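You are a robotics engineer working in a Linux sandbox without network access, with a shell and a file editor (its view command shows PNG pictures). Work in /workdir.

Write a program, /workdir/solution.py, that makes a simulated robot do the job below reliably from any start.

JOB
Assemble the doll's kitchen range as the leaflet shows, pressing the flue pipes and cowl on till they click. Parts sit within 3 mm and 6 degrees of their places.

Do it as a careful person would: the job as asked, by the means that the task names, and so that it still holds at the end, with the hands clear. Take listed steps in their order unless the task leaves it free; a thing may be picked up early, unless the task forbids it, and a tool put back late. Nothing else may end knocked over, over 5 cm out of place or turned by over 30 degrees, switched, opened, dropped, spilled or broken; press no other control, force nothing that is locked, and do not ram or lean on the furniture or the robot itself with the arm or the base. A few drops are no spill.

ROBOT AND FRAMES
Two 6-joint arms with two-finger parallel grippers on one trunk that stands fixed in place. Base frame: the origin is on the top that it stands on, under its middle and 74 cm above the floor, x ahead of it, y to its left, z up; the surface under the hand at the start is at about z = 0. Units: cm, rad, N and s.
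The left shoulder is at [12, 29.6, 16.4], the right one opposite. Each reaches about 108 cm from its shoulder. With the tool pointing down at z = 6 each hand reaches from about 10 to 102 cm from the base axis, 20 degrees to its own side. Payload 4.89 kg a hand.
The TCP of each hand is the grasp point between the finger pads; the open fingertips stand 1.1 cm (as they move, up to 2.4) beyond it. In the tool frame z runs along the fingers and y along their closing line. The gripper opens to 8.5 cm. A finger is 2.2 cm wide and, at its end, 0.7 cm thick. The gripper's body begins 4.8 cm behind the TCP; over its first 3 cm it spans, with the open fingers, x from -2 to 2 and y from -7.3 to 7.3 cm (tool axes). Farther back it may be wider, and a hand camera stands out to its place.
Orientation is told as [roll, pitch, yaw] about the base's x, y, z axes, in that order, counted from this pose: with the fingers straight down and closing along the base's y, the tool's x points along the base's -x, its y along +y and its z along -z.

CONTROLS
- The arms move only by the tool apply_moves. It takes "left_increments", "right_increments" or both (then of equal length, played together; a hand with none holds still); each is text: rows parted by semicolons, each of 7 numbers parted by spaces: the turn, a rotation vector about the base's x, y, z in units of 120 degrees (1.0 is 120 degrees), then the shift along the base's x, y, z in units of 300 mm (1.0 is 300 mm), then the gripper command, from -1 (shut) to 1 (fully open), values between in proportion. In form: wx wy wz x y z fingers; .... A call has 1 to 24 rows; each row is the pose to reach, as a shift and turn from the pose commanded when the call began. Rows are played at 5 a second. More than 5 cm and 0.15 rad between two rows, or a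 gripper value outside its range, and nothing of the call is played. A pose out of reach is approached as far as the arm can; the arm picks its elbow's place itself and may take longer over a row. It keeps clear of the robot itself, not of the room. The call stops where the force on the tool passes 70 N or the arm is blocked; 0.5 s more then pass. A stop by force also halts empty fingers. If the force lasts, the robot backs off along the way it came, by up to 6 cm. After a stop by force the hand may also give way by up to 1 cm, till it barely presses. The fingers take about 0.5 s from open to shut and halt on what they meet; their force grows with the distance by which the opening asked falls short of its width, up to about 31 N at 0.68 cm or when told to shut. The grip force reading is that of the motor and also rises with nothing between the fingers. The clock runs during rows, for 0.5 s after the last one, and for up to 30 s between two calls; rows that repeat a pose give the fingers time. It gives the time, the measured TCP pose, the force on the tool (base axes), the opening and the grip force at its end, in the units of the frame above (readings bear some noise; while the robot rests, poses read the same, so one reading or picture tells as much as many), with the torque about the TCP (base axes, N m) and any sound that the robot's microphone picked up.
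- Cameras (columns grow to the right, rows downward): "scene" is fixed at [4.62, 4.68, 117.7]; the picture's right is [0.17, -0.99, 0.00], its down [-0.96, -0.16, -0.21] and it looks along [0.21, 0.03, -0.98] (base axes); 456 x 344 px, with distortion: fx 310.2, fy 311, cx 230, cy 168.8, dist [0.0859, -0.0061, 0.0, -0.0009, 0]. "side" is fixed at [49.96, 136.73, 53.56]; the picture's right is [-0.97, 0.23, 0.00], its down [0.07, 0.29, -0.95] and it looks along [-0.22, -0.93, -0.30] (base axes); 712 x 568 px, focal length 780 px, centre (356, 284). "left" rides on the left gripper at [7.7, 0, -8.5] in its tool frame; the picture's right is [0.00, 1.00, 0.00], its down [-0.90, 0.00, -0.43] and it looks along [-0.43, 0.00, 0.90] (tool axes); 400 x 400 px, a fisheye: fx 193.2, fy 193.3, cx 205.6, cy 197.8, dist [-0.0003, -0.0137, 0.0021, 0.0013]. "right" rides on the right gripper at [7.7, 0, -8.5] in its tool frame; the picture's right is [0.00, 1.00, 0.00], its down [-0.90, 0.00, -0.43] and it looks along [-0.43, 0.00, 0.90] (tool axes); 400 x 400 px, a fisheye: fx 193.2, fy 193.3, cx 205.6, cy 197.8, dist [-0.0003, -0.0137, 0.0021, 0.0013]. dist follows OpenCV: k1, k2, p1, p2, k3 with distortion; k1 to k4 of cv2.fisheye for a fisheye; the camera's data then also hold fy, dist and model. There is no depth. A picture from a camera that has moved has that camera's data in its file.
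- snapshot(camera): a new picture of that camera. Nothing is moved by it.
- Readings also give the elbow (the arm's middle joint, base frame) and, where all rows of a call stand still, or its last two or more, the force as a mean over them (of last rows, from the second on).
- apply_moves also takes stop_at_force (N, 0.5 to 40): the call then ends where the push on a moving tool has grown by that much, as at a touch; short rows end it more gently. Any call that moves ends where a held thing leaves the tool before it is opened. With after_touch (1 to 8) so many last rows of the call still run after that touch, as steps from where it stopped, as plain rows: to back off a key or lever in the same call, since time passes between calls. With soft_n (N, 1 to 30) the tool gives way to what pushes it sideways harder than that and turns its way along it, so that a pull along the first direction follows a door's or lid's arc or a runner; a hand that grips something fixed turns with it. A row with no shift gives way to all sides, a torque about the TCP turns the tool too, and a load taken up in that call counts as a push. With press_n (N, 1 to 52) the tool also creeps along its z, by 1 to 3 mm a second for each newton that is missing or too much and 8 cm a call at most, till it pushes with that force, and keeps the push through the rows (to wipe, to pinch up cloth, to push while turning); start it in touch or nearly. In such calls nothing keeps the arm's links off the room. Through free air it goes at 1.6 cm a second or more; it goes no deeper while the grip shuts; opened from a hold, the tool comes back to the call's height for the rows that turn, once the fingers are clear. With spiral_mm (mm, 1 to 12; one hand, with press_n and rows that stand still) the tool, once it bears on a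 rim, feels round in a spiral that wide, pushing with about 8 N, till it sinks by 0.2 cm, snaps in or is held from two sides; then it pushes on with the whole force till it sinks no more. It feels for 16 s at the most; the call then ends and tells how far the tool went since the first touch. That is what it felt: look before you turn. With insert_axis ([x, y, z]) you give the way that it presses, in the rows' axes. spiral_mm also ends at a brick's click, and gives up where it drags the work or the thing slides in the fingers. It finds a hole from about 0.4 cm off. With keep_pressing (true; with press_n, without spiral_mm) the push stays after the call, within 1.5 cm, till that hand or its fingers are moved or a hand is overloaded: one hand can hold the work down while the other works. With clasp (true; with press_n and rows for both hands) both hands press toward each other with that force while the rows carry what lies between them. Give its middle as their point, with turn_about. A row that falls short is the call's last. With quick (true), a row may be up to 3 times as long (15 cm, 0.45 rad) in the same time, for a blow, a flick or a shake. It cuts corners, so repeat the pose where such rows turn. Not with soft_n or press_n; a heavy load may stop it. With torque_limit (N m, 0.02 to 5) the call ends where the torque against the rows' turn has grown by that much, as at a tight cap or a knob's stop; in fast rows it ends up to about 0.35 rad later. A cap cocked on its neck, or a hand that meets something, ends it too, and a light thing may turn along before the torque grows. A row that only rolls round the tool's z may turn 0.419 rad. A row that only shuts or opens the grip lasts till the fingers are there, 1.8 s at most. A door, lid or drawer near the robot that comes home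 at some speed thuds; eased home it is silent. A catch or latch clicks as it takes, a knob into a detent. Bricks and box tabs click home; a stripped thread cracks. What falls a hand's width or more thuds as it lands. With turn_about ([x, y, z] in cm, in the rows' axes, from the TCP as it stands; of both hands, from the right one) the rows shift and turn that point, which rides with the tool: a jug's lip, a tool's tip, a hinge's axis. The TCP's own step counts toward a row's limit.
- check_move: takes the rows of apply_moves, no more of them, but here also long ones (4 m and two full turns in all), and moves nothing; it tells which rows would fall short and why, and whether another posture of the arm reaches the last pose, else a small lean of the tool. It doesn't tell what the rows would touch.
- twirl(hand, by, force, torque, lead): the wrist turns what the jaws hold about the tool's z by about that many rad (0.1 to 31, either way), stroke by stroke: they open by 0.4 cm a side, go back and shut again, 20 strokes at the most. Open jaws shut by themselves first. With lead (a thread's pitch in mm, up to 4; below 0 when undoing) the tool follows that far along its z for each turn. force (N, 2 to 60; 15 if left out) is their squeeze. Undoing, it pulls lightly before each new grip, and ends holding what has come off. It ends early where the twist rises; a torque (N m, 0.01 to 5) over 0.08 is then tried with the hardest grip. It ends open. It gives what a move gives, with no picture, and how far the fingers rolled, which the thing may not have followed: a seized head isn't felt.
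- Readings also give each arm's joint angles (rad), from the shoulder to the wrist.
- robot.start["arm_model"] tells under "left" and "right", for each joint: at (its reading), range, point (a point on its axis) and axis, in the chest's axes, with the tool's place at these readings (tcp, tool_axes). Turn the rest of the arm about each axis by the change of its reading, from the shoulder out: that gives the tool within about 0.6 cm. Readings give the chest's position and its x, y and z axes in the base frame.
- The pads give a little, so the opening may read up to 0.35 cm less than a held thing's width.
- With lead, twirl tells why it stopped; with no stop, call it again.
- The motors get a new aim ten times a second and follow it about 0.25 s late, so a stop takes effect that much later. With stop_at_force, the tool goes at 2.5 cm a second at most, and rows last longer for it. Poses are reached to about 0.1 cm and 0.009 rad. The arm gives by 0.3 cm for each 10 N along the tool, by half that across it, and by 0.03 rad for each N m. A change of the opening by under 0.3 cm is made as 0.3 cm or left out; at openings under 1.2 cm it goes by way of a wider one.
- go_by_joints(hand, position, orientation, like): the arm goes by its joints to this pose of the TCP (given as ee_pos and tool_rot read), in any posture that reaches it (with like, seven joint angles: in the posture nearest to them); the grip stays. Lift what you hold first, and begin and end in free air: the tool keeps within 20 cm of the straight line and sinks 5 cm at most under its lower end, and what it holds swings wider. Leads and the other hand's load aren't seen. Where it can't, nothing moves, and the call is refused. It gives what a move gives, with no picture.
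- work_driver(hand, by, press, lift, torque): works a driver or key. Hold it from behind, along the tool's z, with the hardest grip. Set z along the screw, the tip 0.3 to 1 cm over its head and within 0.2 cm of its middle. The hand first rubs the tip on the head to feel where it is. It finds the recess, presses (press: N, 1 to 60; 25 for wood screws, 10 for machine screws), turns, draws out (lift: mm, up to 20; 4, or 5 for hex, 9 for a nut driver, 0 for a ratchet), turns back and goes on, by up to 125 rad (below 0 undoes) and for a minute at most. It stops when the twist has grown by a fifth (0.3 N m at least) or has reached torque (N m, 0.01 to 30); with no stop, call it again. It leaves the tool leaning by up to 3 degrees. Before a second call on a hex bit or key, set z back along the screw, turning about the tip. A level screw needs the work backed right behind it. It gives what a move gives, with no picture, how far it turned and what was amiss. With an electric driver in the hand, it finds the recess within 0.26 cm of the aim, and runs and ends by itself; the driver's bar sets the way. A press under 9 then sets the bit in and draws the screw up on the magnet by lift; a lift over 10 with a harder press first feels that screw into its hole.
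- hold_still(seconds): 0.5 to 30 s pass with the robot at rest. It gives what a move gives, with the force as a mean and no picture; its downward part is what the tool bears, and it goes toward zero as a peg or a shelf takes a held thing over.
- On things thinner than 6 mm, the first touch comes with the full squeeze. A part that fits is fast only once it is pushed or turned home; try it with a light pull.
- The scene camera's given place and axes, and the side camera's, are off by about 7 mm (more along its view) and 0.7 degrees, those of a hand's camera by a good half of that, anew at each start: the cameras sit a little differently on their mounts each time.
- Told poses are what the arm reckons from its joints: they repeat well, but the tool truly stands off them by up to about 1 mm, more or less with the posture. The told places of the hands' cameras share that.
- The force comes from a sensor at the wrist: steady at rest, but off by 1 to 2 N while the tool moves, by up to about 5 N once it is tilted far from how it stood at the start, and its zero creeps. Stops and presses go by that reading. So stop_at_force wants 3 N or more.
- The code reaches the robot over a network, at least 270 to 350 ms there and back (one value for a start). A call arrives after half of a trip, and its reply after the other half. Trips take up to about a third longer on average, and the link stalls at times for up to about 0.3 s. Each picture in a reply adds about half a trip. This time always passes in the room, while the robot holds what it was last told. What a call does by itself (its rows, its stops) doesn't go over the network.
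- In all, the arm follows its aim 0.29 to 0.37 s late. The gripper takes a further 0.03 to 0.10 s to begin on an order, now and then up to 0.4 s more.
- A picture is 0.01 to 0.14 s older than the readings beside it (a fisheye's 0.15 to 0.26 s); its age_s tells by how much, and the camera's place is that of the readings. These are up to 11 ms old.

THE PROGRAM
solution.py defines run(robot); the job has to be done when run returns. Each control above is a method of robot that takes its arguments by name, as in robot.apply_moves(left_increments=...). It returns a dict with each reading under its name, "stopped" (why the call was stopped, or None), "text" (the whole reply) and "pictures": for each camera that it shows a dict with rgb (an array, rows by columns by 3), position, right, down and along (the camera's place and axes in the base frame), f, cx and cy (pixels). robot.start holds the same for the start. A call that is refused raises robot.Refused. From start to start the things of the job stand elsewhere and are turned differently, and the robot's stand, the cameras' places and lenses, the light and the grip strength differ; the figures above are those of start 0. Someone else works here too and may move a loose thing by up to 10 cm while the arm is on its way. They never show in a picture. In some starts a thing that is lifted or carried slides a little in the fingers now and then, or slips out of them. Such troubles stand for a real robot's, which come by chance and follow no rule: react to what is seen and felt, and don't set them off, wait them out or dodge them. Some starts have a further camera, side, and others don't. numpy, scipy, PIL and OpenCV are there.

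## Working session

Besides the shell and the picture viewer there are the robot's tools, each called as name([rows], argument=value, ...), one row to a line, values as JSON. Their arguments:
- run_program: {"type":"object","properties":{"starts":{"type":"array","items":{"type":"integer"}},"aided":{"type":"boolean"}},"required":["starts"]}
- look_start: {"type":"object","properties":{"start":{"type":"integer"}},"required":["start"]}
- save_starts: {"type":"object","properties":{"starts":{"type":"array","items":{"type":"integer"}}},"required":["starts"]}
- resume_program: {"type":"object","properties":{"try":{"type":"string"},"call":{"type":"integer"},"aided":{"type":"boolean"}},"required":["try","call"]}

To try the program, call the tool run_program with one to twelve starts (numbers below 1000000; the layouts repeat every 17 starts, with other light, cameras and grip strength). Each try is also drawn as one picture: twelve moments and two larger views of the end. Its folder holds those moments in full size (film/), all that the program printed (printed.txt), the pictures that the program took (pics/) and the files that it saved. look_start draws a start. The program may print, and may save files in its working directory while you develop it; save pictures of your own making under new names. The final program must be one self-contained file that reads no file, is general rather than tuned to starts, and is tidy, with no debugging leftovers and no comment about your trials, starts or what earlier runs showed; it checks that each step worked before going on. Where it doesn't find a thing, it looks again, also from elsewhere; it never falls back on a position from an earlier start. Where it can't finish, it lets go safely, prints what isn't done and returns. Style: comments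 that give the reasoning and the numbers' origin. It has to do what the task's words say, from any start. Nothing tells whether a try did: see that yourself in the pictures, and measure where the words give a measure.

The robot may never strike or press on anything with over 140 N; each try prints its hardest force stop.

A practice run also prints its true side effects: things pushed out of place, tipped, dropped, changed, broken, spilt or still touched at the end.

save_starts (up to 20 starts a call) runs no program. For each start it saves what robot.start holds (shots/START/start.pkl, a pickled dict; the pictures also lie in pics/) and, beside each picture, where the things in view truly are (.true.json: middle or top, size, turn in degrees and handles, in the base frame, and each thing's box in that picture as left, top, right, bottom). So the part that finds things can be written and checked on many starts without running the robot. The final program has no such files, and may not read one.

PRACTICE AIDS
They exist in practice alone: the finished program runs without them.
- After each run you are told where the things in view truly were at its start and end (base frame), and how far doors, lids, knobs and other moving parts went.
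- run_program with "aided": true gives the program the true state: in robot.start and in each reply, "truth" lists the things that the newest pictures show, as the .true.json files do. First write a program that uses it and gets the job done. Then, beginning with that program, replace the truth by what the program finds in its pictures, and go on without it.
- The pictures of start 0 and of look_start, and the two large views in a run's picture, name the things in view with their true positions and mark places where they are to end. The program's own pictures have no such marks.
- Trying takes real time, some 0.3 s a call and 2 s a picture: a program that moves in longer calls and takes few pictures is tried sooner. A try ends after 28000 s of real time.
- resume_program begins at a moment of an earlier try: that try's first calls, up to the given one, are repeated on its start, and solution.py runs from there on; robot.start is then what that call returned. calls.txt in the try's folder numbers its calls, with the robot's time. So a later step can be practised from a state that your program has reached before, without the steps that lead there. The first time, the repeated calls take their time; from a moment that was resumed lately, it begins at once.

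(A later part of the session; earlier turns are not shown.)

```bash
cd /workdir; cat src/10_maths.py src/20_shapes.py src/30_models.py
```

```text
import itertools
from dataclasses import dataclass, replace
from functools import cached_property, lru_cache

import cv2
import numpy as np
from scipy import ndimage
from scipy.optimize import linear_sum_assignment
from scipy.spatial import ConvexHull
from scipy.spatial.transform import Rotation

# --------------------------------------------------------------------------
# Rigid motions. Lengths are in cm, poses are 4 x 4 matrices.
# --------------------------------------------------------------------------

X, Y, Z = np.eye(3)
DOWN = np.diag([-1.0, 1.0, -1.0])  # tool axes at roll = pitch = yaw = 0


def unit(v):
    v = np.asarray(v, float)
    return v / np.maximum(np.linalg.norm(v, axis=-1, keepdims=True), 1e-12)


def cross(u, v):
    return np.array([u[1] * v[2] - u[2] * v[1], u[2] * v[0] - u[0] * v[2], u[0] * v[1] - u[1] * v[0]])


def turn(vector):
    """Rotation matrix of a rotation vector in rad."""
    return cv2.Rodrigues(np.asarray(vector, float))[0]


def about(axis, degrees):
    return turn(unit(axis) * np.radians(degrees))


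def turn_vector(matrix):
    return Rotation.from_matrix(matrix[:3, :3]).as_rotvec()


def pose(position=(0, 0, 0), rotation=np.eye(3)):
    matrix = np.eye(4)
    matrix[:3, :3], matrix[:3, 3] = rotation, position
    return matrix


def inverse(a):
    return pose(-a[:3, :3].T @ a[:3, 3], a[:3, :3].T)


def apply(a, points):
    return np.asarray(points, float) @ a[:3, :3].T + a[:3, 3]


def shifted(a, shift):
    return pose(a[:3, 3] + shift, a[:3, :3])


def turned(a, rotation, centre):
    """Pose a, turned about a point that is given in the outer frame."""
    return pose(centre + rotation @ (a[:3, 3] - centre), rotation @ a[:3, :3])


def gap(a, b):
    """Distance in cm and angle in degrees between two poses."""
    cosine = (np.trace(a[:3, :3].T @ b[:3, :3]) - 1) / 2
    return np.linalg.norm(a[:3, 3] - b[:3, 3]), np.degrees(np.arccos(np.clip(cosine, -1, 1)))


def between(a, b, share):
    rotation = turn(share * turn_vector(b[:3, :3] @ a[:3, :3].T)) @ a[:3, :3]
    return pose(a[:3, 3] + share * (b[:3, 3] - a[:3, 3]), rotation)


def twist(a, b, centre):
    """The shift of a point and the turn about it that take pose a to pose b."""
    return np.concatenate([apply(b, centre) - apply(a, centre), turn_vector(b[:3, :3] @ a[:3, :3].T)])


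def twisted(a, change, centre):
    return shifted(turned(a, turn(change[3:]), apply(a, centre)), change[:3])


def angle(u, v):
    return np.degrees(np.arccos(np.clip(unit(u) @ unit(v), -1, 1)))


def swing(u, v):
    """The shortest rotation that takes direction u to direction v."""
    axis = cross(u, v)
    return about(axis if np.linalg.norm(axis) > 1e-9 else cross(u, [0.6, 0.8, 0.1]), angle(u, v))


# --------------------------------------------------------------------------
# Shapes: unions of boxes and cones, less holes. They give the edges that a
# camera would see, the colour along each ray and the distance to a point.
# --------------------------------------------------------------------------

class Box:
    def __init__(self, xs, ys, zs, paint, at=np.eye(4)):
        corners = np.sort(np.array([xs, ys, zs], float), axis=1)
        self.at = at @ pose(corners.mean(axis=1))
        self.half = (corners[:, 1] - corners[:, 0]) / 2
        self.paint = paint

    def span(self, eye, rays):
        """Where the rays enter and leave the solid."""
        rays = np.where(np.abs(rays) < 1e-9, 1e-9, rays)
        middle, reach = -eye / rays, self.half / np.abs(rays)
        near, far = middle - reach, middle + reach
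        return (np.maximum(np.maximum(near[:, 0], near[:, 1]), near[:, 2]),
                np.minimum(np.minimum(far[:, 0], far[:, 1]), far[:, 2]))

    def normals(self, points):
        return np.eye(3)[np.argmax(np.abs(points) - self.half, axis=1)] * np.sign(points)

    def distance(self, points):
        out = np.abs(points) - self.half
        return np.linalg.norm(np.maximum(out, 0), axis=-1) + np.minimum(out.max(axis=-1), 0)

    def creases(self, step):
        points, tangents = [], []
        for axis in range(3):
            along = spread(self.half[axis], step)
            for signs in itertools.product((-1, 1), repeat=2):
                line = np.tile(np.insert(signs, axis, 0) * self.half, (len(along), 1))
                line[:, axis] = along
                points.append(line)
                tangents.append(np.tile(np.eye(3)[axis], (len(along), 1)))
        return np.vstack(points), np.vstack(tangents)

    def limbs(self, eye, step):
        return np.zeros((0, 3)), np.zeros((0, 3))


class Cone:
    def __init__(self, zs, radii, paint, at=np.eye(4)):
        self.at = at @ pose([0, 0, (zs[0] + zs[1]) / 2])
        self.radius = (radii[0] + radii[1]) / 2
        self.slope = (radii[1] - radii[0]) / (zs[1] - zs[0])
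        self.half = np.array([max(radii), max(radii), abs(zs[1] - zs[0]) / 2])
        self.paint = paint

    def span(self, eye, rays):
        rise = np.where(np.abs(rays[:, 2]) < 1e-9, 1e-9, rays[:, 2])
        middle, reach = -eye[2] / rise, self.half[2] / np.abs(rise)
        radius, growth = self.radius + self.slope * eye[2], self.slope * rise
        a = rays[:, 0] ** 2 + rays[:, 1] ** 2 - growth ** 2 + 1e-12
        b = rays[:, :2] @ eye[:2] - radius * growth
        square = b ** 2 - a * (eye[:2] @ eye[:2] - radius ** 2)
        root = np.sqrt(np.maximum(square, 0)) / np.abs(a)
        first, second = -b / a - root, -b / a + root
        # A ray that is steeper than the cone's side stays in it to one end.
        near = np.where(a > 0, first, np.where(growth > 0, second, -np.inf))
        far = np.where(a > 0, second, np.where(growth > 0, np.inf, first))
        far = np.where((square < 0) & (a > 0), -np.inf, far)
        return np.maximum(near, middle - reach), np.minimum(far, middle + reach)

    def outside(self, points):
        side = np.hypot(points[..., 0], points[..., 1]) - self.radius - self.slope * points[..., 2]
        return side / np.hypot(1, self.slope), np.abs(points[..., 2]) - self.half[2]

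    def normals(self, points):
        side, end = self.outside(points)
        outward = unit(unit(points * [1, 1, 0]) - self.slope * Z)
        return np.where((side > end)[:, None], outward, np.sign(points[:, 2:]) * Z)

    def distance(self, points):
        side, end = self.outside(points)
        return np.hypot(np.maximum(side, 0), np.maximum(end, 0)) + np.minimum(np.maximum(side, end), 0)

    def creases(self, step):
        points, tangents = [], []
        for z in (-self.half[2], self.half[2]):
            radius = self.radius + self.slope * z
            angles = spread(np.pi, step / max(radius, step))
            ring = np.column_stack([np.cos(angles), np.sin(angles), 0 * angles])
            points.append(radius * ring + z * Z)
            tangents.append(np.cross(Z, ring))
        return np.vstack(points), np.vstack(tangents)

    def limbs(self, eye, step):
        """The two lines along which the side turns away from the eye."""
        cosine = (self.radius + self.slope * eye[2]) / max(np.hypot(eye[0], eye[1]), 1e-9)
        z = spread(self.half[2], step / np.hypot(1, self.slope))[:, None]
        points, tangents = [], []
        for sign in (-1, 1):
            bearing = np.arctan2(eye[1], eye[0]) + sign * np.arccos(np.clip(cosine, -1, 1))
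            outward = np.array([np.cos(bearing), np.sin(bearing), 0])
            points.append((self.radius + self.slope * z) * outward + z * Z)
            tangents.append(np.tile(unit(self.slope * outward + Z), (len(z), 1)))
        return np.vstack(points), np.vstack(tangents)


def spread(half, step):
    """Evenly spaced values in -half..half, about a step apart."""
    count = max(1, int(2 * half / step + 0.487))
    return ((np.arange(count) + 0.5) / count * 2 - 1) * half


def lathe(profile, paint, at=np.eye(4)):
    """Cones through a list of (height, radius) about the z axis."""
    return [Cone((a[0], b[0]), (a[1], b[1]), paint, at)
            for a, b in zip(profile, profile[1:]) if b[0] != a[0]]


def wire(points, radius, paint):
    """Rods from point to point."""
    points = np.array(points, float)
    return [Cone((0, np.linalg.norm(b - a)), (radius, radius), paint, pose(a, swing(Z, b - a)))
            for a, b in zip(points, points[1:])]


class Shape:
    def __init__(self, solids, holes=(), step=0.16):
        self.solids, self.holes, self.step = list(solids), list(holes), step
        self.members = self.solids + self.holes
        self.into = [inverse(s.at) for s in self.members]
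        self.paints = np.array([s.paint for s in self.members])
        creases = [s.creases(step) for s in self.members]
        self.points = np.vstack([apply(s.at, c[0]) for s, c in zip(self.members, creases)])
        self.tangents = np.vstack([c[1] @ s.at[:3, :3].T for s, c in zip(self.members, creases)])
        self.skin = self.points[np.abs(self.distance(self.points)) < 0.005]
        self.low, self.high = self.skin.min(axis=0), self.skin.max(axis=0)
        self.centre = (self.low + self.high) / 2
        self.radius = np.linalg.norm(self.skin - self.centre, axis=1).max() + step

    def distance(self, points):
        each = [s.distance(apply(into, points)) for s, into in zip(self.members, self.into)]
        result = np.min(each[:len(self.solids)], axis=0)
        for hole in each[len(self.solids):]:
            result = np.maximum(result, -hole)
        return result

    def edges(self, eye):
        points, tangents = [self.points], [self.tangents]
        for solid, into in zip(self.members, self.into):
            if isinstance(solid, Cone):
                p, t = solid.limbs(apply(into, eye), self.step)
                points.append(apply(solid.at, p))
                tangents.append(t @ solid.at[:3, :3].T)
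        return np.vstack(points), np.vstack(tangents)

    def cast(self, eye, rays):
        """Depth of the first hit along each unit ray, and the member hit."""
        spans = [s.span(apply(into, eye), rays @ s.at[:3, :3]) for s, into in zip(self.members, self.into)]
        count = len(self.solids)
        near, far = np.array([s[0] for s in spans[:count]]), np.array([s[1] for s in spans[:count]])
        member = np.repeat(np.arange(count)[:, None], len(rays), axis=1)
        for index, (enter, leave) in enumerate(spans[count:], count):
            within = (near > enter) & (near < leave)
            near, member = np.where(within, leave, near), np.where(within, index, member)
        near = np.where((near < far) & (near > 0), near, np.inf)
        first, columns = np.argmin(near, axis=0), np.arange(len(rays))
        return near[first, columns], member[first, columns]

    def normals(self, points, member):
        result = np.zeros_like(points)
        for index in np.unique(member):
            solid, chosen = self.members[index], member == index
            sign = 1 if index < len(self.solids) else -1
            result[chosen] = sign * solid.normals(apply(self.into[index], points[chosen])) @ solid.at[:3, :3].T
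        return result
# --------------------------------------------------------------------------
# The kit and the workplace, as measured in the hand cameras' pictures.
# The range's frame: origin under the middle of its body on the board's top,
# x to its back, y to the left (the fire box's side), z up.
# --------------------------------------------------------------------------

BOARD_TOP = 0.9
PLINTH, FLOOR, LEDGE, WALL_TOP, HOB_TOP = 1.13, 2.8, 4.6, 8.4, 9.0  # heights in the range
FIRE_Y, OVEN_Y, INSIDE_X, GROOVE_X = 3.7, -2.4, 0.24, -2.42  # middles in the range
HOB_X, HOLE_X, HOLE_Y, FLUE_X = -0.04, -0.75, 4.12, 1.96  # the hob's middle, its holes and its pin
PIN = 0.9  # length of the pins that take the flue's parts
FORWARD = about(Y, -90)  # takes z to the range's front


def range_shape():
    tall = (FLOOR, WALL_TOP)
    solids = [Box((-6.2, 4.35), (-9.05, 9.05), (0, PLINTH), "slate"),
              Box((-2.8, 2.8), (-6.2, 6.2), (2.4, FLOOR), "green"),
              Box((-4.2, -2.8), (1.75, 5.7), (2.4, FLOOR), "green"),  # apron
              Box((-2.8, -2.02), (1.5, 5.9), (4.35, LEDGE), "green"),  # sill
              Box((2.5, 2.8), (-6.2, 6.2), tall, "green")]
    solids += [Box((-2.8, 2.8), ys, tall, "green") for ys in ((-6.2, -5.9), (1.1, 1.5), (5.9, 6.2))]
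    for ys in ((-5.9, -5.5), (0.7, 1.1), (1.5, 1.9), (5.5, 5.9)):  # lips of the grooves
        solids += [Box(xs, ys, tall, "green") for xs in ((-2.8, -2.62), (-2.2, -2.02))]
    solids += [Box((-2.02, 2.5), ys, (FLOOR, LEDGE), "black") for ys in ((1.5, 1.9), (5.5, 5.9))]
    rim = pose([INSIDE_X, OVEN_Y, FLOOR])
    for s in (-1, 1):
        solids += [Box((1.25 * s, 1.65 * s), (-2.57, 2.57), (0, 0.3), "black", rim),
                   Box((-1.25, 1.25), (2.17 * s, 2.57 * s), (0, 0.3), "black", rim)]
    return Shape(solids, step=0.2)


RANGE = range_shape()
BOARD = Shape([Box((-7.7, 24.3), (-39, 39), (-BOARD_TOP, 0), "board")], step=1.0)
# Two slotted holders and two pegs are fixed on the board.
SLOT_DEPTH = 1.2


def holder(x, y, length, slot):
    """Four walls round a slot that is 0.36 wide."""
    return Shape([Box(xs, ys, (0, SLOT_DEPTH), "wood", pose([x, y, 0], about(Z, a))) for a in (0, 180)
                  for xs, ys in (((0.18, 0.79), (-length / 2, length / 2)), ((-0.18, 0.18), (slot / 2, length / 2)))])


HOLDERS = {holder(4.78, 23, 5.62, 4.42): 4.42, holder(12.28, 25, 8.2, 7): 7}  # with their slots' lengths
FIXTURES = [*HOLDERS, *(Shape([Cone((0, 0.85), (0.42, 0.42), "wood", pose([4.8, y, 0]))]) for y in (-22.5, -29.5))]
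# The leaflet leans back by 36 degrees behind the board; this is the room it may take.
LEAFLET = Shape([Box((0, 20), (-32, 27), (0, 34), "paper", pose([24.3, 0, -BOARD_TOP], about(Y, 36)))], step=4)
# In the base frame: the walls, the shelf over the table's back, and the feet of the mast and the arms.
ROOM = Shape([Box((72, 90), (-80, 100), (0, 120), "wall"), Box((-60, 90), (-80, -61.5), (0, 120), "wall"),
              Box((45, 90), (-80, 100), (68, 120), "wall")], step=20)
MAST = Shape([Cone((0, 4.8), (5.3, 5.3), "robot"), Cone((4.8, 9), (4.6, 3.4), "robot"),
              Box((-7, 7), (-2.8, 2.8), (8.5, 12), "robot")], step=0.5)
FEET = [Shape([Cone((0, 3), (8.3, 8.3), "robot", pose([6, y, 0]))], step=0.5) for y in (-42, 42)]


# Where a pinch's middle may lie on the pad, from its end and from its middle line, and what that costs.
BITES = ((0.8, 0, 0), (0.55, 0, 0.3), (0.55, 0.5, 0.6), (0.55, -0.5, 0.6), (0.3, 0, 1), (0.35, 0.75, 1.3), (0.35, -0.75, 1.3))


@dataclass(eq=False)
class Pinch:
    """Two opposite faces that the pads can take: their middle, the closing
    line and the width. Round or sloping faces let the pads climb off."""
    point: tuple
    axis: np.ndarray
    width: float
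    room: float = 1.0  # how much wider the jaws open on their way to it
    cost: float = 0.0
    short: float = 0.0  # the fingers are in the way for so much of the way in


@dataclass(eq=False)
class Part:
    name: str
    shape: Shape
    seat: tuple  # where the middle of its underside ends, in the range
    order: int  # in how many turns about its z it looks the same
    pinches: list
    travel: float  # the straight way in, from where it first comes close
    play: float  # how far it may be off to the side on that way
    wires: list = ()  # thin handles on a round body; only they tell how it is turned
    out: tuple = (0, 0, 1)  # the way in, reversed
    tipped: tuple = (0, 0)  # degrees and height at which it is let go, where no finger fits behind it
    clicks: bool = False
    push: tuple = None  # where the shut fingertips are when they push it home
    top: float = 0  # its height in the middle, if the fingertips can rub it into place
    host: str = None  # the part that it is centred on, if not the range

    def __post_init__(self):
        self.is_door = "door" in self.name
        self.lead = 1.5 if self.out[2] else 0.6  # the hand waits so far before the way in
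        self.turns = [pose(rotation=about(Z, 360 * i / self.order)) for i in range(self.order)]
        self.plain = replace(self, order=ROUND, wires=()) if self.wires else self
        if self.wires:
            self.shape = Shape(self.shape.solids + self.wires, self.shape.holes)

    def let_go(self, pinch):
        """The pose in the range at which the fingers leave it."""
        degrees, height = self.tipped
        at = turned(np.eye(4), about(Y, -degrees), self.shape.low * X)
        return shifted(at, np.add(self.seat, height * Z + pinch.short * np.array(self.out)))


ROUND = 24


def knob(at, scale):
    profile = [(0, 0.16), (0.43, 0.16), (0.43, 0.4), (0.9, 0.4), (1.03, 0.24)]
    return lathe(np.array(profile) * scale, "brass", pose(at, FORWARD))


def door(name, width, height, knob_y, seat):
    shape = Shape([Box((-0.15, 0.15), (-width / 2, width / 2), (0, height), "cream"),
                   *knob((-0.15, knob_y, height / 2), (0.95, 0.88))])
    pinches = [Pinch((-0.78, knob_y, height / 2), Y, 0.7, 1.2, 1.0, height - 1.3),  # face up: by its knob
               Pinch((0, 0.6 - width / 2, height / 2), Z, height),  # face down: by its ends, where the knob props it up
               Pinch((0, 1.7 - width / 2, height / 2), Z, height, 0.7, 1.0),
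               Pinch((0, 0, height - 0.3), X, 0.3, 1.4),  # upright: by its faces
               Pinch((0, -0.9, height - 0.4), X, 0.3, 1.4, 0.3, 0.5),  # on its side: by its faces, nearer to the upper corner
               Pinch((0, 0.45 - width / 2, height - 0.45), X, 0.3, 1.4, 1.5, 1.5)]
    return Part(name, shape, seat, 1, pinches, height, 0.06, push=(0, 0, height))


def pipe(name, length, paint, height, host):
    profile = [(0, 0.82), (0.52, 0.82), (0.52, 0.75), (length - 0.3, 0.75), (length - 0.3, 0.81), (length, 0.81)]
    shape = Shape(lathe(profile, paint) + pin(pose([0, 0, length])), [Cone((-0.003, 1), (0.55, 0.55), paint)])
    pinches = [Pinch((0, 0, z), Y, 1.5, 1.0, abs(z - 0.6 * length) / 3) for z in np.arange(length - 0.9, 0.8, -0.9)]
    return Part(name, shape, (FLUE_X, 0, height), ROUND, pinches, PIN, 0.12,
                clicks=True, push=(0, 0, length + PIN), host=host)


def pin(at):
    return lathe([(0, 0.5), (0.67, 0.5), (PIN, 0.37)], "silver", at)


def kit():
    bars = [Box((c - 0.2, c + 0.2), (-1.8, 1.8), (0, 0.3), "black", pose(rotation=about(Z, a)))
            for c in (-0.96, 0, 0.96) for a in (0, 90)]
    walls = [Box((1.8, 2.1), (-2.1, 2.1), (0, 1.3), "black", pose(rotation=about(Z, a))) for a in range(0, 360, 90)]
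    tin = [Box((-1, 1), (-1.5, 1.5), (1.37, 1.87), "loaf"), Box((-0.64, 0.64), (-1.87, 1.87), (1.37, 1.87), "loaf"),
           Box((-1.15, 1.15), (-2.07, 2.07), (0, 1.37), "silver")]
    pan = Shape([Box((0.2, 4.9), (-1.5, 1.5), (0, 0.2), "black"), Box((-0.27, 0), (-1.7, 1.7), (0, 1.75), "cream"),
                 *(Box(xs, (-1.5, 1.5), (0, 1.2), "black") for xs in ((0, 0.2), (4.9, 5.1))),
                 *(Box((0, 5.1), (1.5 * s, 1.7 * s), (0, 1.2), "black") for s in (-1, 1)),
                 *knob((-0.27, 0, 0.82), (1.32, 1.15))])
    hob = Shape([Box((-2.92, 2.92), (-6.62, 6.62), (0.47, 1.07), "black"), *pin(pose([FLUE_X - HOB_X, 0, 1.07])),
                 *(Box((-1.88, 2.44), (5.5 * s, 5.78 * s), (0, 0.47), "black") for s in (-1, 1))],
                [Cone((0.467, 1.073), (1.3, 1.3), "black", pose([HOLE_X - HOB_X, HOLE_Y * s, 0])) for s in (-1, 0, 1)])
    cowl = Shape(lathe([(0, 0.83), (1.2, 0.83), (1.2, 1.15), (1.38, 1.15), (2.08, 0.18)], "black"),
                 [Cone((-0.003, 1), (0.55, 0.55), "black")])
    pot = Shape(lathe([(0, 1.1), (0.4, 1.1), (0.4, 1.4), (0.6, 1.55), (2.6, 1.55)], "copper"),
                [Cone((0.5, 2.603), (1.42, 1.42), "lining")])
    handle = np.array([(-0.39, 1.55, 2.19), (-0.39, 1.88, 2.19), (0.39, 1.88, 2.19), (0.39, 1.55, 2.19)])
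    cover = lathe([(0, 1.08), (0.4, 1.08), (0.4, 1.55), (0.62, 1.55), (0.72, 0.37), (1.23, 0.37),
                   (1.23, 0.6), (2.0, 0.6), (2.15, 0.42)], "silver")
    lid = (lathe([(0, 1.2), (0.5, 1.2), (0.5, 1.55), (0.7, 1.55), (1.08, 0.3)], "copper")
           + lathe([(1.08, 0.3), (1.28, 0.3), (1.28, 0.49), (1.9, 0.49)], "black"))
    kettle = lathe([(0, 1.05), (0.35, 1.05), (0.35, 1.35), (0.85, 1.57), (1.73, 1.57), (2.33, 1.29), (2.75, 0.2)], "blue")
    spout = wire([(0, -1.55, 1.4), (0, -2.02, 1.82), (0, -2.19, 2.43)], 0.17, "blue")
    bow = wire([(0, 1.1 * np.cos(a), 2.4 + 1.51 * np.sin(a)) for a in np.linspace(0, np.pi, 7)], 0.14, "black")
    return [  # in the leaflet's order; within a step, the oven door and the pot go first, to have room for the fingers
        Part("grate", Shape(bars + walls), (INSIDE_X, FIRE_Y, LEDGE), 4,
             [Pinch((-1.95, 0, 1.0), X, 0.3, 1.0), Pinch((0, 0, 0.65), X, 4.2, 1.0, 2.0)], 3.8, 0.1, top=0.3),
        Part("loaf tin", Shape(tin), (INSIDE_X, OVEN_Y, FLOOR), 2,
             [Pinch((0, 0, 1.15), X, 2.3), Pinch((0, 0, 0.9), Y, 4.14, 1.0, 1.0)], 6.0, 0.1, tipped=(20, 0.03), top=2.1),
        Part("coal", Shape(lathe([(0, 1.6), (0.88, 1.6), (1.44, 1.13), (1.68, 0.8)], "coal")),
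             (INSIDE_X, FIRE_Y, LEDGE + 0.3), ROUND, [Pinch((0, 0, 0.8), X, 3.17)], 3.0, 0.2, tipped=(25, 0.9), top=1.7),
        Part("ash pan", pan, (-2.8, FIRE_Y, FLOOR), 1,
             [Pinch((0, 0, 1.0), Y, 3.44, short=2.0), *(Pinch((x, 0, 0.9), Y, 3.44, 0.9, 0.5, 5.1) for x in (2.2, 3.8)),
              *(Pinch((2.5, y, 0.95), Y, 0.2, 1.1, 1.0, 5.1) for y in (-1.6, 1.6))],
             5.1, 0.1, out=(-1, 0, 0), push=(-2.7, 0, 0.45)),
        door("oven door", 6.87, 5.56, -2.32, (GROOVE_X, OVEN_Y, FLOOR)),
        door("fire door", 4.26, 3.78, -1.08, (GROOVE_X, FIRE_Y, LEDGE)),
        Part("hob", hob, (HOB_X, 0, WALL_TOP - 0.47), 1, [Pinch((0, 0, 0.85), X, 5.8)], 0.5, 0.1),
        pipe("long pipe", 5.2, "black", HOB_TOP, "hob"),
        pipe("brass pipe", 2.8, "brass", HOB_TOP + 5.2, "long pipe"),
        Part("cowl", cowl, (FLUE_X, 0, HOB_TOP + 8), ROUND, [Pinch((0, 0, 1.28), Y, 2.28)], PIN, 0.12,
             clicks=True, push=(0, 0, 2.08), host="brass pipe"),
        Part("pot", pot, (HOLE_X, 0, HOB_TOP - 0.4), 2,
             [Pinch((0, 0, 1.9), about(Z, a) @ X, 3.1, 1.5 if abs(a) > 40 else 1.0, 0.3 * bool(a % 90)) for a in range(-60, 91, 30)],
             0.5, 0.15, wire(handle, 0.06, "brass") + wire(handle * [1, -1, 1], 0.06, "brass"), host="hob"),
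        Part("cover", Shape(cover), (HOLE_X, HOLE_Y, HOB_TOP - 0.4), ROUND,
             [Pinch((0, 0, 1.65), Y, 1.2), Pinch((0, 0, 0.5), Y, 3.1, 1.0, 2.0)], 0.5, 0.15, host="hob"),
        Part("kettle", Shape(kettle), (HOLE_X, -HOLE_Y, HOB_TOP - 0.4), 1,
             [*(Pinch((0, 0, 1.4), about(Z, a) @ X, 3.15, 1.0, abs(a) / 100) for a in (0, -30, 30)), Pinch((0, 0, 3.85), X, 0.4, 1.4, 2.5)],
             0.5, 0.15, spout + bow, host="hob"),
        Part("lid", Shape(lid), (HOLE_X, 0, HOB_TOP + 1.7), ROUND,
             [Pinch((0, 0, 1.62), Y, 0.98), Pinch((0, 0, 0.6), Y, 3.1, 1.0, 2.0)], 0.5, 0.12, host="pot"),
    ]
```

```bash
cd /workdir; cat src/40_robot.py src/50_space.py
```

```text
# --------------------------------------------------------------------------
# The robot: its hands, its arms and the calls that move them.
# --------------------------------------------------------------------------

class Trouble(Exception):
    """A step went wrong in a way that a new look and a new try may mend."""


WIDE = 8.52  # the jaws' full opening
MOUNT = pose([7.68, 0, -8.45], np.array([[0, 1, 0], [-0.9028, 0, -0.43], [-0.43, 0, 0.9028]]).T)


def finger_tip(opening):
    """How far the fingertips stand beyond the TCP: they swing on links of 5.75 cm."""
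    return np.sqrt(5.749 ** 2 - (opening / 2 - 0.57) ** 2) - 3.3


def finger_links(opening):
    """The three links behind the finger on the +y side, as ends in (y, z), and their half width in x."""
    h, joint = opening / 2, finger_tip(opening) - 4.45
    elbow = (h + 2.35, joint - 0.35)
    return [((h + 1.3, joint + 0.25), elbow, 1.3), ((1.27, -7.8), (h + 0.75, joint), 1.95),
            ((h + 2.5, joint - 0.65), (5.5 + 0.17 * h, -6.35 - 0.55 * h), 1.3)]


@lru_cache(maxsize=None)
def hand_shape(opening):
    """The hand in its tool frame. The steps on a finger's back were found by touch."""
    solids = [Box((-2, 2), (-3.6, 3.6), (-7.8, -4.8), "robot"), Cone((-16, -7.8), (4.2, 4.2), "robot"),
              Box((-5.6, -3), (-2, 2), (-11, -7), "robot"), Box((-1.4, 1.4), (-1.4, 1.4), (-2.7, -0.1), "robot", MOUNT)]
    for side in (np.eye(4), pose(rotation=about(Z, 180))):
        tip = side @ pose([0, opening / 2, finger_tip(opening)])
        solids += [Box((-1.1, 1.1), (0, 0.68), (-3.75, 0), "robot", tip),
                   Box((-0.75, 0.75), (0.68, 1.08), (-3.9, -0.55), "robot", tip),
                   Box((-0.75, 0.75), (1.08, 1.38), (-3.9, -0.85), "robot", tip)]
        for a, b, half in finger_links(opening):
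            a, b = np.array([0, *a]), np.array([0, *b])
            solids.append(Box((-half, half), (-0.55, 0.55), (-0.45, np.linalg.norm(b - a) + 0.45), "robot",
                              side @ pose(a, about(X, np.degrees(np.arctan2(a[1] - b[1], b[2] - a[2]))))))
    return Shape(solids, step=0.25)


def beads(a, b, count, radius):
    """A row of balls, each as x, y, z and radius."""
    share = np.linspace(0, 1, count)[:, None]
    return np.column_stack([np.asarray(a) * (1 - share) + np.asarray(b) * share, np.full(count, radius)])


def moved_balls(a, balls):
    return np.column_stack([apply(a, balls[:, :3]), balls[:, 3]])


@lru_cache(maxsize=None)
def hand_balls(opening):
    """A rougher and slightly larger hand, for ways through the air."""
    h, tip = opening / 2, finger_tip(opening)
    balls = [beads((0, 0, -8.5), (0, 0, -14), 3, 4.0), beads((-4.3, 0, -8), (-4.3, 0, -10), 2, 2.0),
             beads((8.2, 0, -9.6), (5.5, 0, -10.8), 2, 2.1)]
    for s, x in itertools.product((-1, 1), (-0.55, 0.55)):
        balls.append(beads((x, s * (h + 0.55), tip - 0.55), (x, s * (h + 0.7), tip - 3.3), 4, 0.8))
        balls += [beads((2 * x, s * a[0], a[1]), (2 * x, s * b[0], b[1]), 3, 0.9) for a, b, _ in finger_links(opening)]
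    return np.vstack(balls)


def ball_gaps(a, b):
    """Least gap between balls a (..., n, 4) and balls b (..., m, 4)."""
    squares = sum((a[..., :, None, i] - b[..., None, :, i]) ** 2 for i in range(3))
    return (np.sqrt(squares) - a[..., :, None, 3] - b[..., None, :, 3]).min(axis=(-1, -2))


# The camera mast as the controller keeps clear of it, found with check_move.
POLE = np.vstack([beads((0, 0, 1), (0, 0, 7), 3, 3.8), beads((0, 0, 9), (-15, 0, 82), 26, 2.2)])


class Kinematics:
    """Closed-form kinematics of one arm, in the posture that it starts in.
    The lengths are those between the axes of robot.start["arm_model"]."""

    UPPER, FORE, OFFSET, WRIST, TOOL, SHOULDER = 42.5, 39.2, 13.4, 10.0, 24.2, 13.8

    def __init__(self, name, start):
        model = start["arm_model"][name]
        self.side = 1.0 if name == "right" else -1.0
        self.base = np.array(start["chest position"]) + model["point"][0]
        self.limits = np.delete(np.array(model["range"]), 2, axis=0)
        self.limits[2, 0], self.limits[4] = 0.3, (0.35, np.pi - 0.35)  # away from the stretched elbow and wrist

    def bearings(self, heading):
        cosine, sine = np.cos(heading), np.sin(heading)
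        return np.array([cosine, sine, 0]), self.side * np.array([-sine, cosine, 0])

    def chain(self, q):
        ahead, across = self.bearings(self.side * q[0])

        def leaning(a):
            return np.sin(a) * ahead + np.cos(a) * Z

        elbow = self.base + self.UPPER * leaning(q[1])
        wrist = elbow + self.FORE * leaning(q[1] + q[2])
        link = leaning(q[1] + q[2] - q[3] + np.pi / 2)
        z = np.sin(q[4]) * leaning(q[1] + q[2] - q[3] + np.pi) + np.cos(q[4]) * across
        x = turn(self.side * q[5] * z) @ -link
        position = wrist + self.OFFSET * across + self.WRIST * link + self.TOOL * z
        return pose(position, np.column_stack([x, cross(z, x), z])), across, elbow, wrist, link

    def forward(self, q):
        return self.chain(q)[0]

    def balls(self, q):
        """The arm as balls: 0-2 the foot, 3-14 the shoulder and
        upper arm, 15-27 the elbow and forearm, 28-38 the wrist."""
        tool, across, elbow, wrist, link = self.chain(q)
        base, z, second = self.base, tool[:3, 2], wrist + self.OFFSET * across
        third = second + self.WRIST * link
        return np.vstack([
            beads(base - 14 * Z, base + 2 * Z, 3, 6.7), beads(base + 4 * across, base + 15.8 * across, 3, 6.0),
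            beads(base + self.SHOULDER * across, elbow + self.SHOULDER * across, 9, 5.3),
            beads(elbow + 2 * across, elbow + 15 * across, 3, 5.9), beads(elbow, wrist, 10, 4.3),
            beads(wrist - 2 * across, second - across, 4, 4.4), beads(second - link, third, 3, 4.6),
            beads(third - 2 * z, third + 9 * z, 4, 4.2)])

    def solve(self, tool, margin=0.05):
        """The joint angles of a pose, or None where it is out of reach."""
        s, z = self.side, tool[:3, 2]
        third = tool[:3, 3] - self.TOOL * z - self.base
        radius = np.hypot(third[0], third[1])
        if radius < self.OFFSET + 2:
            return None
        heading = np.arctan2(third[1], third[0]) - s * np.arcsin(self.OFFSET / radius)
        ahead, across = self.bearings(heading)
        link = s * unit(cross(z, across))
        wrist = third - self.WRIST * link
        out, up = wrist @ ahead, wrist[2]
        cosine = (out ** 2 + up ** 2 - self.UPPER ** 2 - self.FORE ** 2) / (2 * self.UPPER * self.FORE)
        if abs(cosine) > 0.995:
            return None
        bend = np.arccos(cosine)
        lean = np.arctan2(out, up) - np.arctan2(self.FORE * np.sin(bend), self.UPPER + self.FORE * cosine)
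        pitch = lean + bend + np.pi / 2 - np.arctan2(link @ ahead, link[2])
        pitch = (pitch - self.limits[3, 0]) % (2 * np.pi) + self.limits[3, 0]
        roll = s * np.arctan2(cross(-link, tool[:3, 0]) @ z, -link @ tool[:3, 0])
        q = np.array([s * heading, lean, bend, pitch, np.arccos(np.clip(z @ across, -1, 1)), roll])
        return q if np.all((q > self.limits[:, 0] + margin) & (q < self.limits[:, 1] - margin)) else None


def straight(a, b, step):
    """Rows from one pose to another, at most a step and 6 degrees apart."""
    distance, degrees = gap(a, b)
    count = int(max(1, np.ceil(distance / step), np.ceil(degrees / 6)))
    return [between(a, b, i / count) for i in range(1, count + 1)]


class Arm:
    # Where an arm waits while the other works: the left turns its shoulder
    # away from the parts; the right has the wall beside it and can't.
    PARKED = {"left": (-2.6, -0.2, 1.6, 1.4, np.pi / 2, 0), "right": (-0.55, -0.3, 1.75, 1.45, np.pi / 2, 0)}

    def __init__(self, robot, name):
        self.robot, self.name = robot, name
        self.kinematics = Kinematics(name, robot.start)
        self.read(robot.start)
        self.parked = self.kinematics.forward(self.PARKED[name])
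        self.parked_balls = self.balls(self.parked, WIDE)
        self.mount = MOUNT  # the camera on the tool, until it is calibrated
        self.aim = self.tool  # the commanded pose, which the rows count from
        self.opening = WIDE  # as commanded
        self.load = None  # the part in the jaws and its pose in the tool frame
        self.clicks = 0  # how many have been heard
        self.other = None

    def read(self, reply):
        rotation = Rotation.from_euler("xyz", reply[self.name + "_tool_rot"]).as_matrix() @ DOWN
        self.tool = pose(reply[self.name + "_ee_pos"], rotation)
        self.joints = np.delete(reply[self.name + "_joint angles"], 2)  # the third reading is no joint
        self.width = reply[self.name + "_width"]
        self.force = np.array(reply[self.name + "_ft_force"])

    def balls(self, tool, opening):
        q = self.kinematics.solve(tool, margin=-0.1)
        return np.vstack([self.kinematics.balls(self.joints if q is None else q), moved_balls(tool, hand_balls(round(opening, 1)))])

    def self_clearance(self, balls):
        """Room that is left before the controller would hold the arm back, for balls
        (..., n, 4) of arm and hand. The margins are those that check_move shows."""
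        moving, hand = balls[..., 6:, :], balls[..., 39:, :]
        return np.min([ball_gaps(moving, self.other.parked_balls[:39]) - 3.0, ball_gaps(moving, POLE) - 0.8,
                       ball_gaps(balls[..., 32:, :], balls[..., :15, :]) - 3.2,
                       ball_gaps(hand, balls[..., 18:27, :]) - 2.5], axis=0)

    def turns(self, rows):
        """The rows' rotation vectors. Beyond half a turn they go on growing, so that they don't jump."""
        vectors = [np.zeros(3)]
        for row in rows:
            vector = turn_vector(row[:3, :3] @ self.aim[:3, :3].T)
            vectors.append(min(vector, vector - 2 * np.pi * unit(vector), key=lambda v: np.linalg.norm(v - vectors[-1])))
        return vectors[1:]

    def call(self, control, rows, **options):
        numbers = [[*vector / np.radians(120), *(row[:3, 3] - self.aim[:3, 3]) / 30, 2 * self.opening / WIDE - 1]
                   for row, vector in zip(rows, self.turns(rows))]
        options[self.name + "_increments"] = "; ".join(" ".join(f"{value:.5f}" for value in row) for row in numbers)
        try:
            return control(**options)
        except self.robot.Refused as refusal:
            raise Trouble(f"a move was refused: {refusal}") from refusal

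    def can_play(self, rows):
        """Asks the controller, whose idea of the robot's own room is not quite that of the balls.
        Near a full turn a rotation vector's direction is unsteady, so the asking ends at 4.5 rad."""
        count = np.argmax(np.append(np.linalg.norm(self.turns(rows), axis=1) > 4.5, True))
        return "fall short" not in self.call(self.robot.check_move, rows[:count][::-(count // 24 + 1)][::-1])["text"]

    def play(self, rows, **options):
        """Moves the tool through poses. Tells whether a touch stopped it."""
        for first in range(0, len(rows), 24):
            chunk = rows[first:first + 24]
            reply = self.call(self.robot.apply_moves, chunk, **options)
            self.read(reply)
            self.clicks += "snap" in reply["text"] or "click" in reply["text"]
            stopped, short = reply["stopped"], "out of reach" in reply["text"]
            self.aim = self.tool if stopped or short else chunk[-1]
            if stopped and "stop_at_force" in options and "force on the tool changed" in stopped:
                return True
            if stopped or short and gap(self.tool, chunk[-1])[0] > 0.3:
                raise Trouble(stopped or f"the {self.name} arm fell short")
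        return False

    def line(self, target, step=1.5):
        """Goes straight to a pose; a last row at rest lets the arm catch up."""
        return self.play(straight(self.aim, target, step) + [target])

    def home_in(self, target, lead):
        """Comes to a pose over the last stretch `lead`. The joints stick and leave the tool up
        to 0.5 mm and 0.4 degrees off, so it moves on in steps, each aimed off by what was missing."""
        self.line(shifted(target, -lead))
        for share in (1, 2 / 3, 1 / 3):
            missing = twist(self.tool, shifted(target, -share * lead), np.zeros(3))
            self.play([twisted(shifted(self.aim, lead / 3), 0.7 * missing, np.zeros(3))] * 2)
            trace(missing)

    def feel(self, direction, distance, force=4, slow=(0, 0.6)):
        """Moves until it touches, and tells whether it did. A stop comes 0.3 s late, so on
        the first and last stretch that are to be slow, rows of 1 mm keep the overshoot at 5 N."""
        stops = [0.0]
        while stops[-1] < distance:
            stops.append(min(distance, stops[-1] + (0.1 if not slow[0] <= stops[-1] <= distance - slow[1] - 0.4 else 0.4)))
        return self.play([shifted(self.aim, direction * stop) for stop in stops[1:] + stops[-1:]], stop_at_force=force)

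    def set_jaws(self, opening):
        self.opening = float(np.clip(opening, 0, WIDE))
        self.play([self.aim] * 2)


# --------------------------------------------------------------------------
# Free space. An obstacle is a shape with its pose in the base frame.
# --------------------------------------------------------------------------

TABLE = Shape([Box((-10, 74), (-60, 75), (-5, 0), "table")], step=20)
CRUISE = 5.3  # above the tallest loose part, wherever someone may have put it
OPEN = 1.5  # the arm lags and cuts corners, so it needs this much room on long ways


def distances(obstacles, points, reach):
    """Distance from points (n, 3) to the nearest obstacle, as far as a reach."""
    result = np.full(len(points), float(reach))
    for shape, at in obstacles:
        local = (points - at[:3, 3]) @ at[:3, :3]
        near = np.all((local > shape.low - reach) & (local < shape.high + reach), axis=1)
        if near.any():
            result[near] = np.minimum(result[near], shape.distance(local[near]))
    return result


def ball_clearance(obstacles, balls):
    """Least gap to the obstacles, for balls (..., n, 4)."""
    flat = balls.reshape(-1, 4)
    return (distances(obstacles, flat[:, :3], 8) - flat[:, 3]).reshape(balls.shape[:-1]).min(axis=-1)


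def gaps(obstacles, shape, at, reach):
    """A shape's gaps to the obstacles within a reach. Solids first meet with an
    edge of one of them, so the edges of each are tried against the other."""
    skin, centre = apply(at, shape.skin), apply(at, shape.centre)
    for other, place in obstacles:
        local = apply(inverse(place), centre)
        if np.linalg.norm(local - np.clip(local, other.low, other.high)) < shape.radius + reach:
            yield distances([(other, place)], skin, reach).min()
            yield distances([(shape, at)], apply(place, other.skin), reach).min()


def room(obstacles, shape, at, reach):
    return min(gaps(obstacles, shape, at, reach), default=reach)


def is_clear(obstacles, shape, at, margin):
    return all(each >= margin for each in gaps(obstacles, shape, at, margin + 0.01))


def can_stand(arm, tool, opening, obstacles):
    """Whether the arm reaches a pose, a centimetre clear of the robot and with its links clear of the room."""
    if arm.kinematics.solve(tool) is None:
        return False
    balls = arm.balls(tool, opening)
    return arm.self_clearance(balls) > 1 and ball_clearance(obstacles, balls[6:39]) > OPEN


def clearances(arm, poses, obstacles):
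    """For each pose, the room that is left above CRUISE, beyond OPEN and to the robot itself."""
    own = np.array([arm.balls(p, arm.width) for p in poses])
    balls = own
    if arm.load:
        part, held = arm.load
        points = apply(held, part.shape.skin[::max(1, len(part.shape.skin) // 40)])
        load = np.column_stack([points, np.full(len(points), 0.3)])
        balls = np.concatenate([own, [moved_balls(p, load) for p in poses]], axis=1)
    return np.column_stack([(balls[:, 39:, 2] - balls[:, 39:, 3]).min(axis=1) - CRUISE,
                            ball_clearance(obstacles, balls[:, 6:]) - OPEN, arm.self_clearance(own)])


def exits(arm, tool, obstacles):
    """Poses in the open that the hand and its load reach from a pose on a straight line, the
    steepest first. Their room may not shrink on it, and has to grow after a slot's depth."""
    shapes = [(hand_shape(round(arm.width, 1)), np.eye(4))] + ([(arm.load[0].plain.shape, arm.load[1])] if arm.load else [])

    def tightest(at):
        return min(room(obstacles, shape, at @ held, 0.8) for shape, held in shapes)

    def follow(way):
        lost = 0
        for distance in (0.4, 0.8, 1.3, *range(2, 15)):
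            at = shifted(tool, distance * way)
            here = tightest(at)
            if arm.kinematics.solve(at, 0) is None or here < min(0.5, first + 0.15 * max(0, distance - 1.5)) - 0.06:
                return []
            *spare, own = clearances(arm, [at], obstacles)[0]
            lost += 0.8 - here + 0.1 * max(0, 2 - own) + 0.02
            if min(spare) >= 0:
                return [(lost, at)]
        return []

    if clearances(arm, [tool], obstacles)[0, :2].min() > -0.1:
        yield tool
    first = tightest(tool)
    for slant in (0, 30, 60, 90):
        found = [end for bearing in range(0, 360, 45 if slant else 360) for end in follow(about(Z, bearing) @ about(Y, slant) @ Z)]
        yield from (at for _, at in sorted(found, key=lambda end: end[0]))


def leg(arm, a, b):
    """Closely spaced poses from a to b: straight if only the height differs, else by the joints."""
    qa, qb = arm.kinematics.solve(a, -0.1), arm.kinematics.solve(b, -0.1)
    if qa is None or qb is None:
        return None
    distance, degrees = gap(a, b)
    if degrees < 0.1 and np.linalg.norm(a[:2, 3] - b[:2, 3]) < 0.01:
        return [a] + straight(a, b, 0.7)
    count = int(max(distance / 0.7, np.abs(qb - qa).max() / 0.03, abs(qb[0] - qa[0]) / 0.015)) + 2
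    return [a] + [arm.kinematics.forward(q) for q in np.linspace(qa, qb, count)[1:-1]] + [b]


def rows_along(poses):
    """Rows within the limits of apply_moves, shorter towards both ends of a leg."""
    rows, last = [], poses[0]
    for here, following in zip(poses[1:], poses[2:]):
        to_end = min(gap(here, end)[0] + gap(here, end)[1] / 6 for end in (poses[0], poses[-1]))
        distance, degrees = gap(last, following)
        if distance > min(4.4, 1.8 + 0.7 * to_end) or degrees > 8.2:
            rows.append(here)
            last = here
    return rows + [poses[-1]]


def detours(kinematics, start, end, is_free):
    """Stops on the way between two poses. Trees of random steps grow from both until
    they see each other. They tend to where there is most room: drawn in and pointing down."""
    random, ends = np.random.default_rng(0), [kinematics.solve(p, -0.1) for p in (start, end)]
    trees = [[(q, [p])] for q, p in zip(ends, (start, end)) if q is not None]
    for side in (0, 1) * 200 if len(trees) == 2 else ():
        aim = ends[side] + random.uniform() ** 3 * (ends[1 - side] - ends[side])
        aim[1:5] += random.uniform() * ((0.1, 1.7, 1.8, np.pi / 2) - aim[1:5])
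        aim += random.normal(0, 0.3, 6)
        q, way = min(trees[side], key=lambda node: np.linalg.norm(node[0] - aim))
        stop = kinematics.forward(q + random.uniform(0.2, 1) * (aim - q))
        q = kinematics.solve(stop)
        if q is not None and stop[2, 2] < -0.3 and is_free(way[-1], stop):
            trees[side].append((q, way + [stop]))
            rest = min(trees[1 - side], key=lambda node: np.linalg.norm(node[0] - q))[1]
            if is_free(stop, rest[-1]):
                stops = (way + [stop] + rest[::-1])[::1 - 2 * side]
                for i in range(len(stops) - 2, 0, -1):
                    if is_free(stops[i - 1], stops[i + 1]):
                        del stops[i]
                yield stops


def open_ways(arm, start, end, obstacles):
    """Rows from one pose in the open to another: over the lowest height that is free, else by a detour.
    They stay in the open, and a centimetre from the controller's limit unless the ends are nearer."""
    least = np.min([*clearances(arm, [start, end], obstacles), (0, 0, 1)], axis=0) - 0.2

    def is_free(a, b):
        poses = leg(arm, a, b)
        return poses is not None and all(
            all(arm.kinematics.solve(p, 0) is not None for p in some) and np.all(clearances(arm, some, obstacles) > least)
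            for some in (poses[-2::-8], poses[1::2]))

    heights = min(start[2, 3], end[2, 3]) + np.array([0, 3, 6, 10, 14, 19])
    arches = ([start, *(shifted(p, Z * (height - p[2, 3])) for p in (start, end) if height > p[2, 3] + 0.01), end] for height in heights)
    for stops in itertools.chain((stops for stops in arches if all(map(is_free, stops, stops[1:]))),
                                 detours(arm.kinematics, start, end, is_free)):
        yield [row for a, b in zip(stops, stops[1:]) for row in rows_along(leg(arm, a, b))] + [end]


def ways_to(arm, target, obstacles):
    """Rows from the open, where the hand is, to a pose that may lie in a tight place."""
    for gate in itertools.islice(exits(arm, target, obstacles), 4):
        for rows in itertools.islice(open_ways(arm, arm.aim, gate, obstacles), 4):
            yield rows if gate is target else rows + straight(gate, target, 1.0) + [target]


def viewpoints(arm, point, distance, toward, obstacles):
    """Poses from which the hand's camera sees a point, unhidden and above the
    fingers in its picture. Those from the given direction and near the hand come first."""
    options = []
    hiding = [thing for thing in obstacles if distances([thing], point[None], 2)[0] > 1.5]
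    slants = [np.eye(3)] + [about(Z, a) @ about(Y, b) for b in (15, 30, 45) for a in range(0, 360, 45)]
    for slant, roll, farther in itertools.product(slants, range(0, 360, 30), (0, 5, 12)):
        axes = swing(Z, toward) @ slant @ about(Z, roll) @ DOWN
        eye = point - (distance + farther) * axes[:, 2]
        tool = pose(eye - axes @ arm.mount[:3, 3], axes)
        joints = arm.kinematics.solve(tool, 0.1) if axes[2, 2] < -0.45 else None
        if joints is not None:
            cost = angle(-axes[:, 2], toward) / 10 + farther / 3 + 0.5 * np.abs(joints - arm.joints).sum()
            options.append((cost, eye, tool))
    for _, eye, tool in sorted(options, key=lambda option: option[0]):
        if not can_stand(arm, tool, WIDE, obstacles):
            continue
        balls = arm.balls(tool, arm.width)
        sight = beads(point + 2.5 * unit(eye - point), eye, 16, 0.7)
        if (arm.self_clearance(balls) > 1.5 and ball_clearance(obstacles, balls[39:]) > OPEN and ball_clearance(hiding, sight) > 0
                and ball_gaps(sight, np.vstack([balls[:28], arm.other.parked_balls[:15], POLE[3:]])) > 0.5):
            yield tool
```

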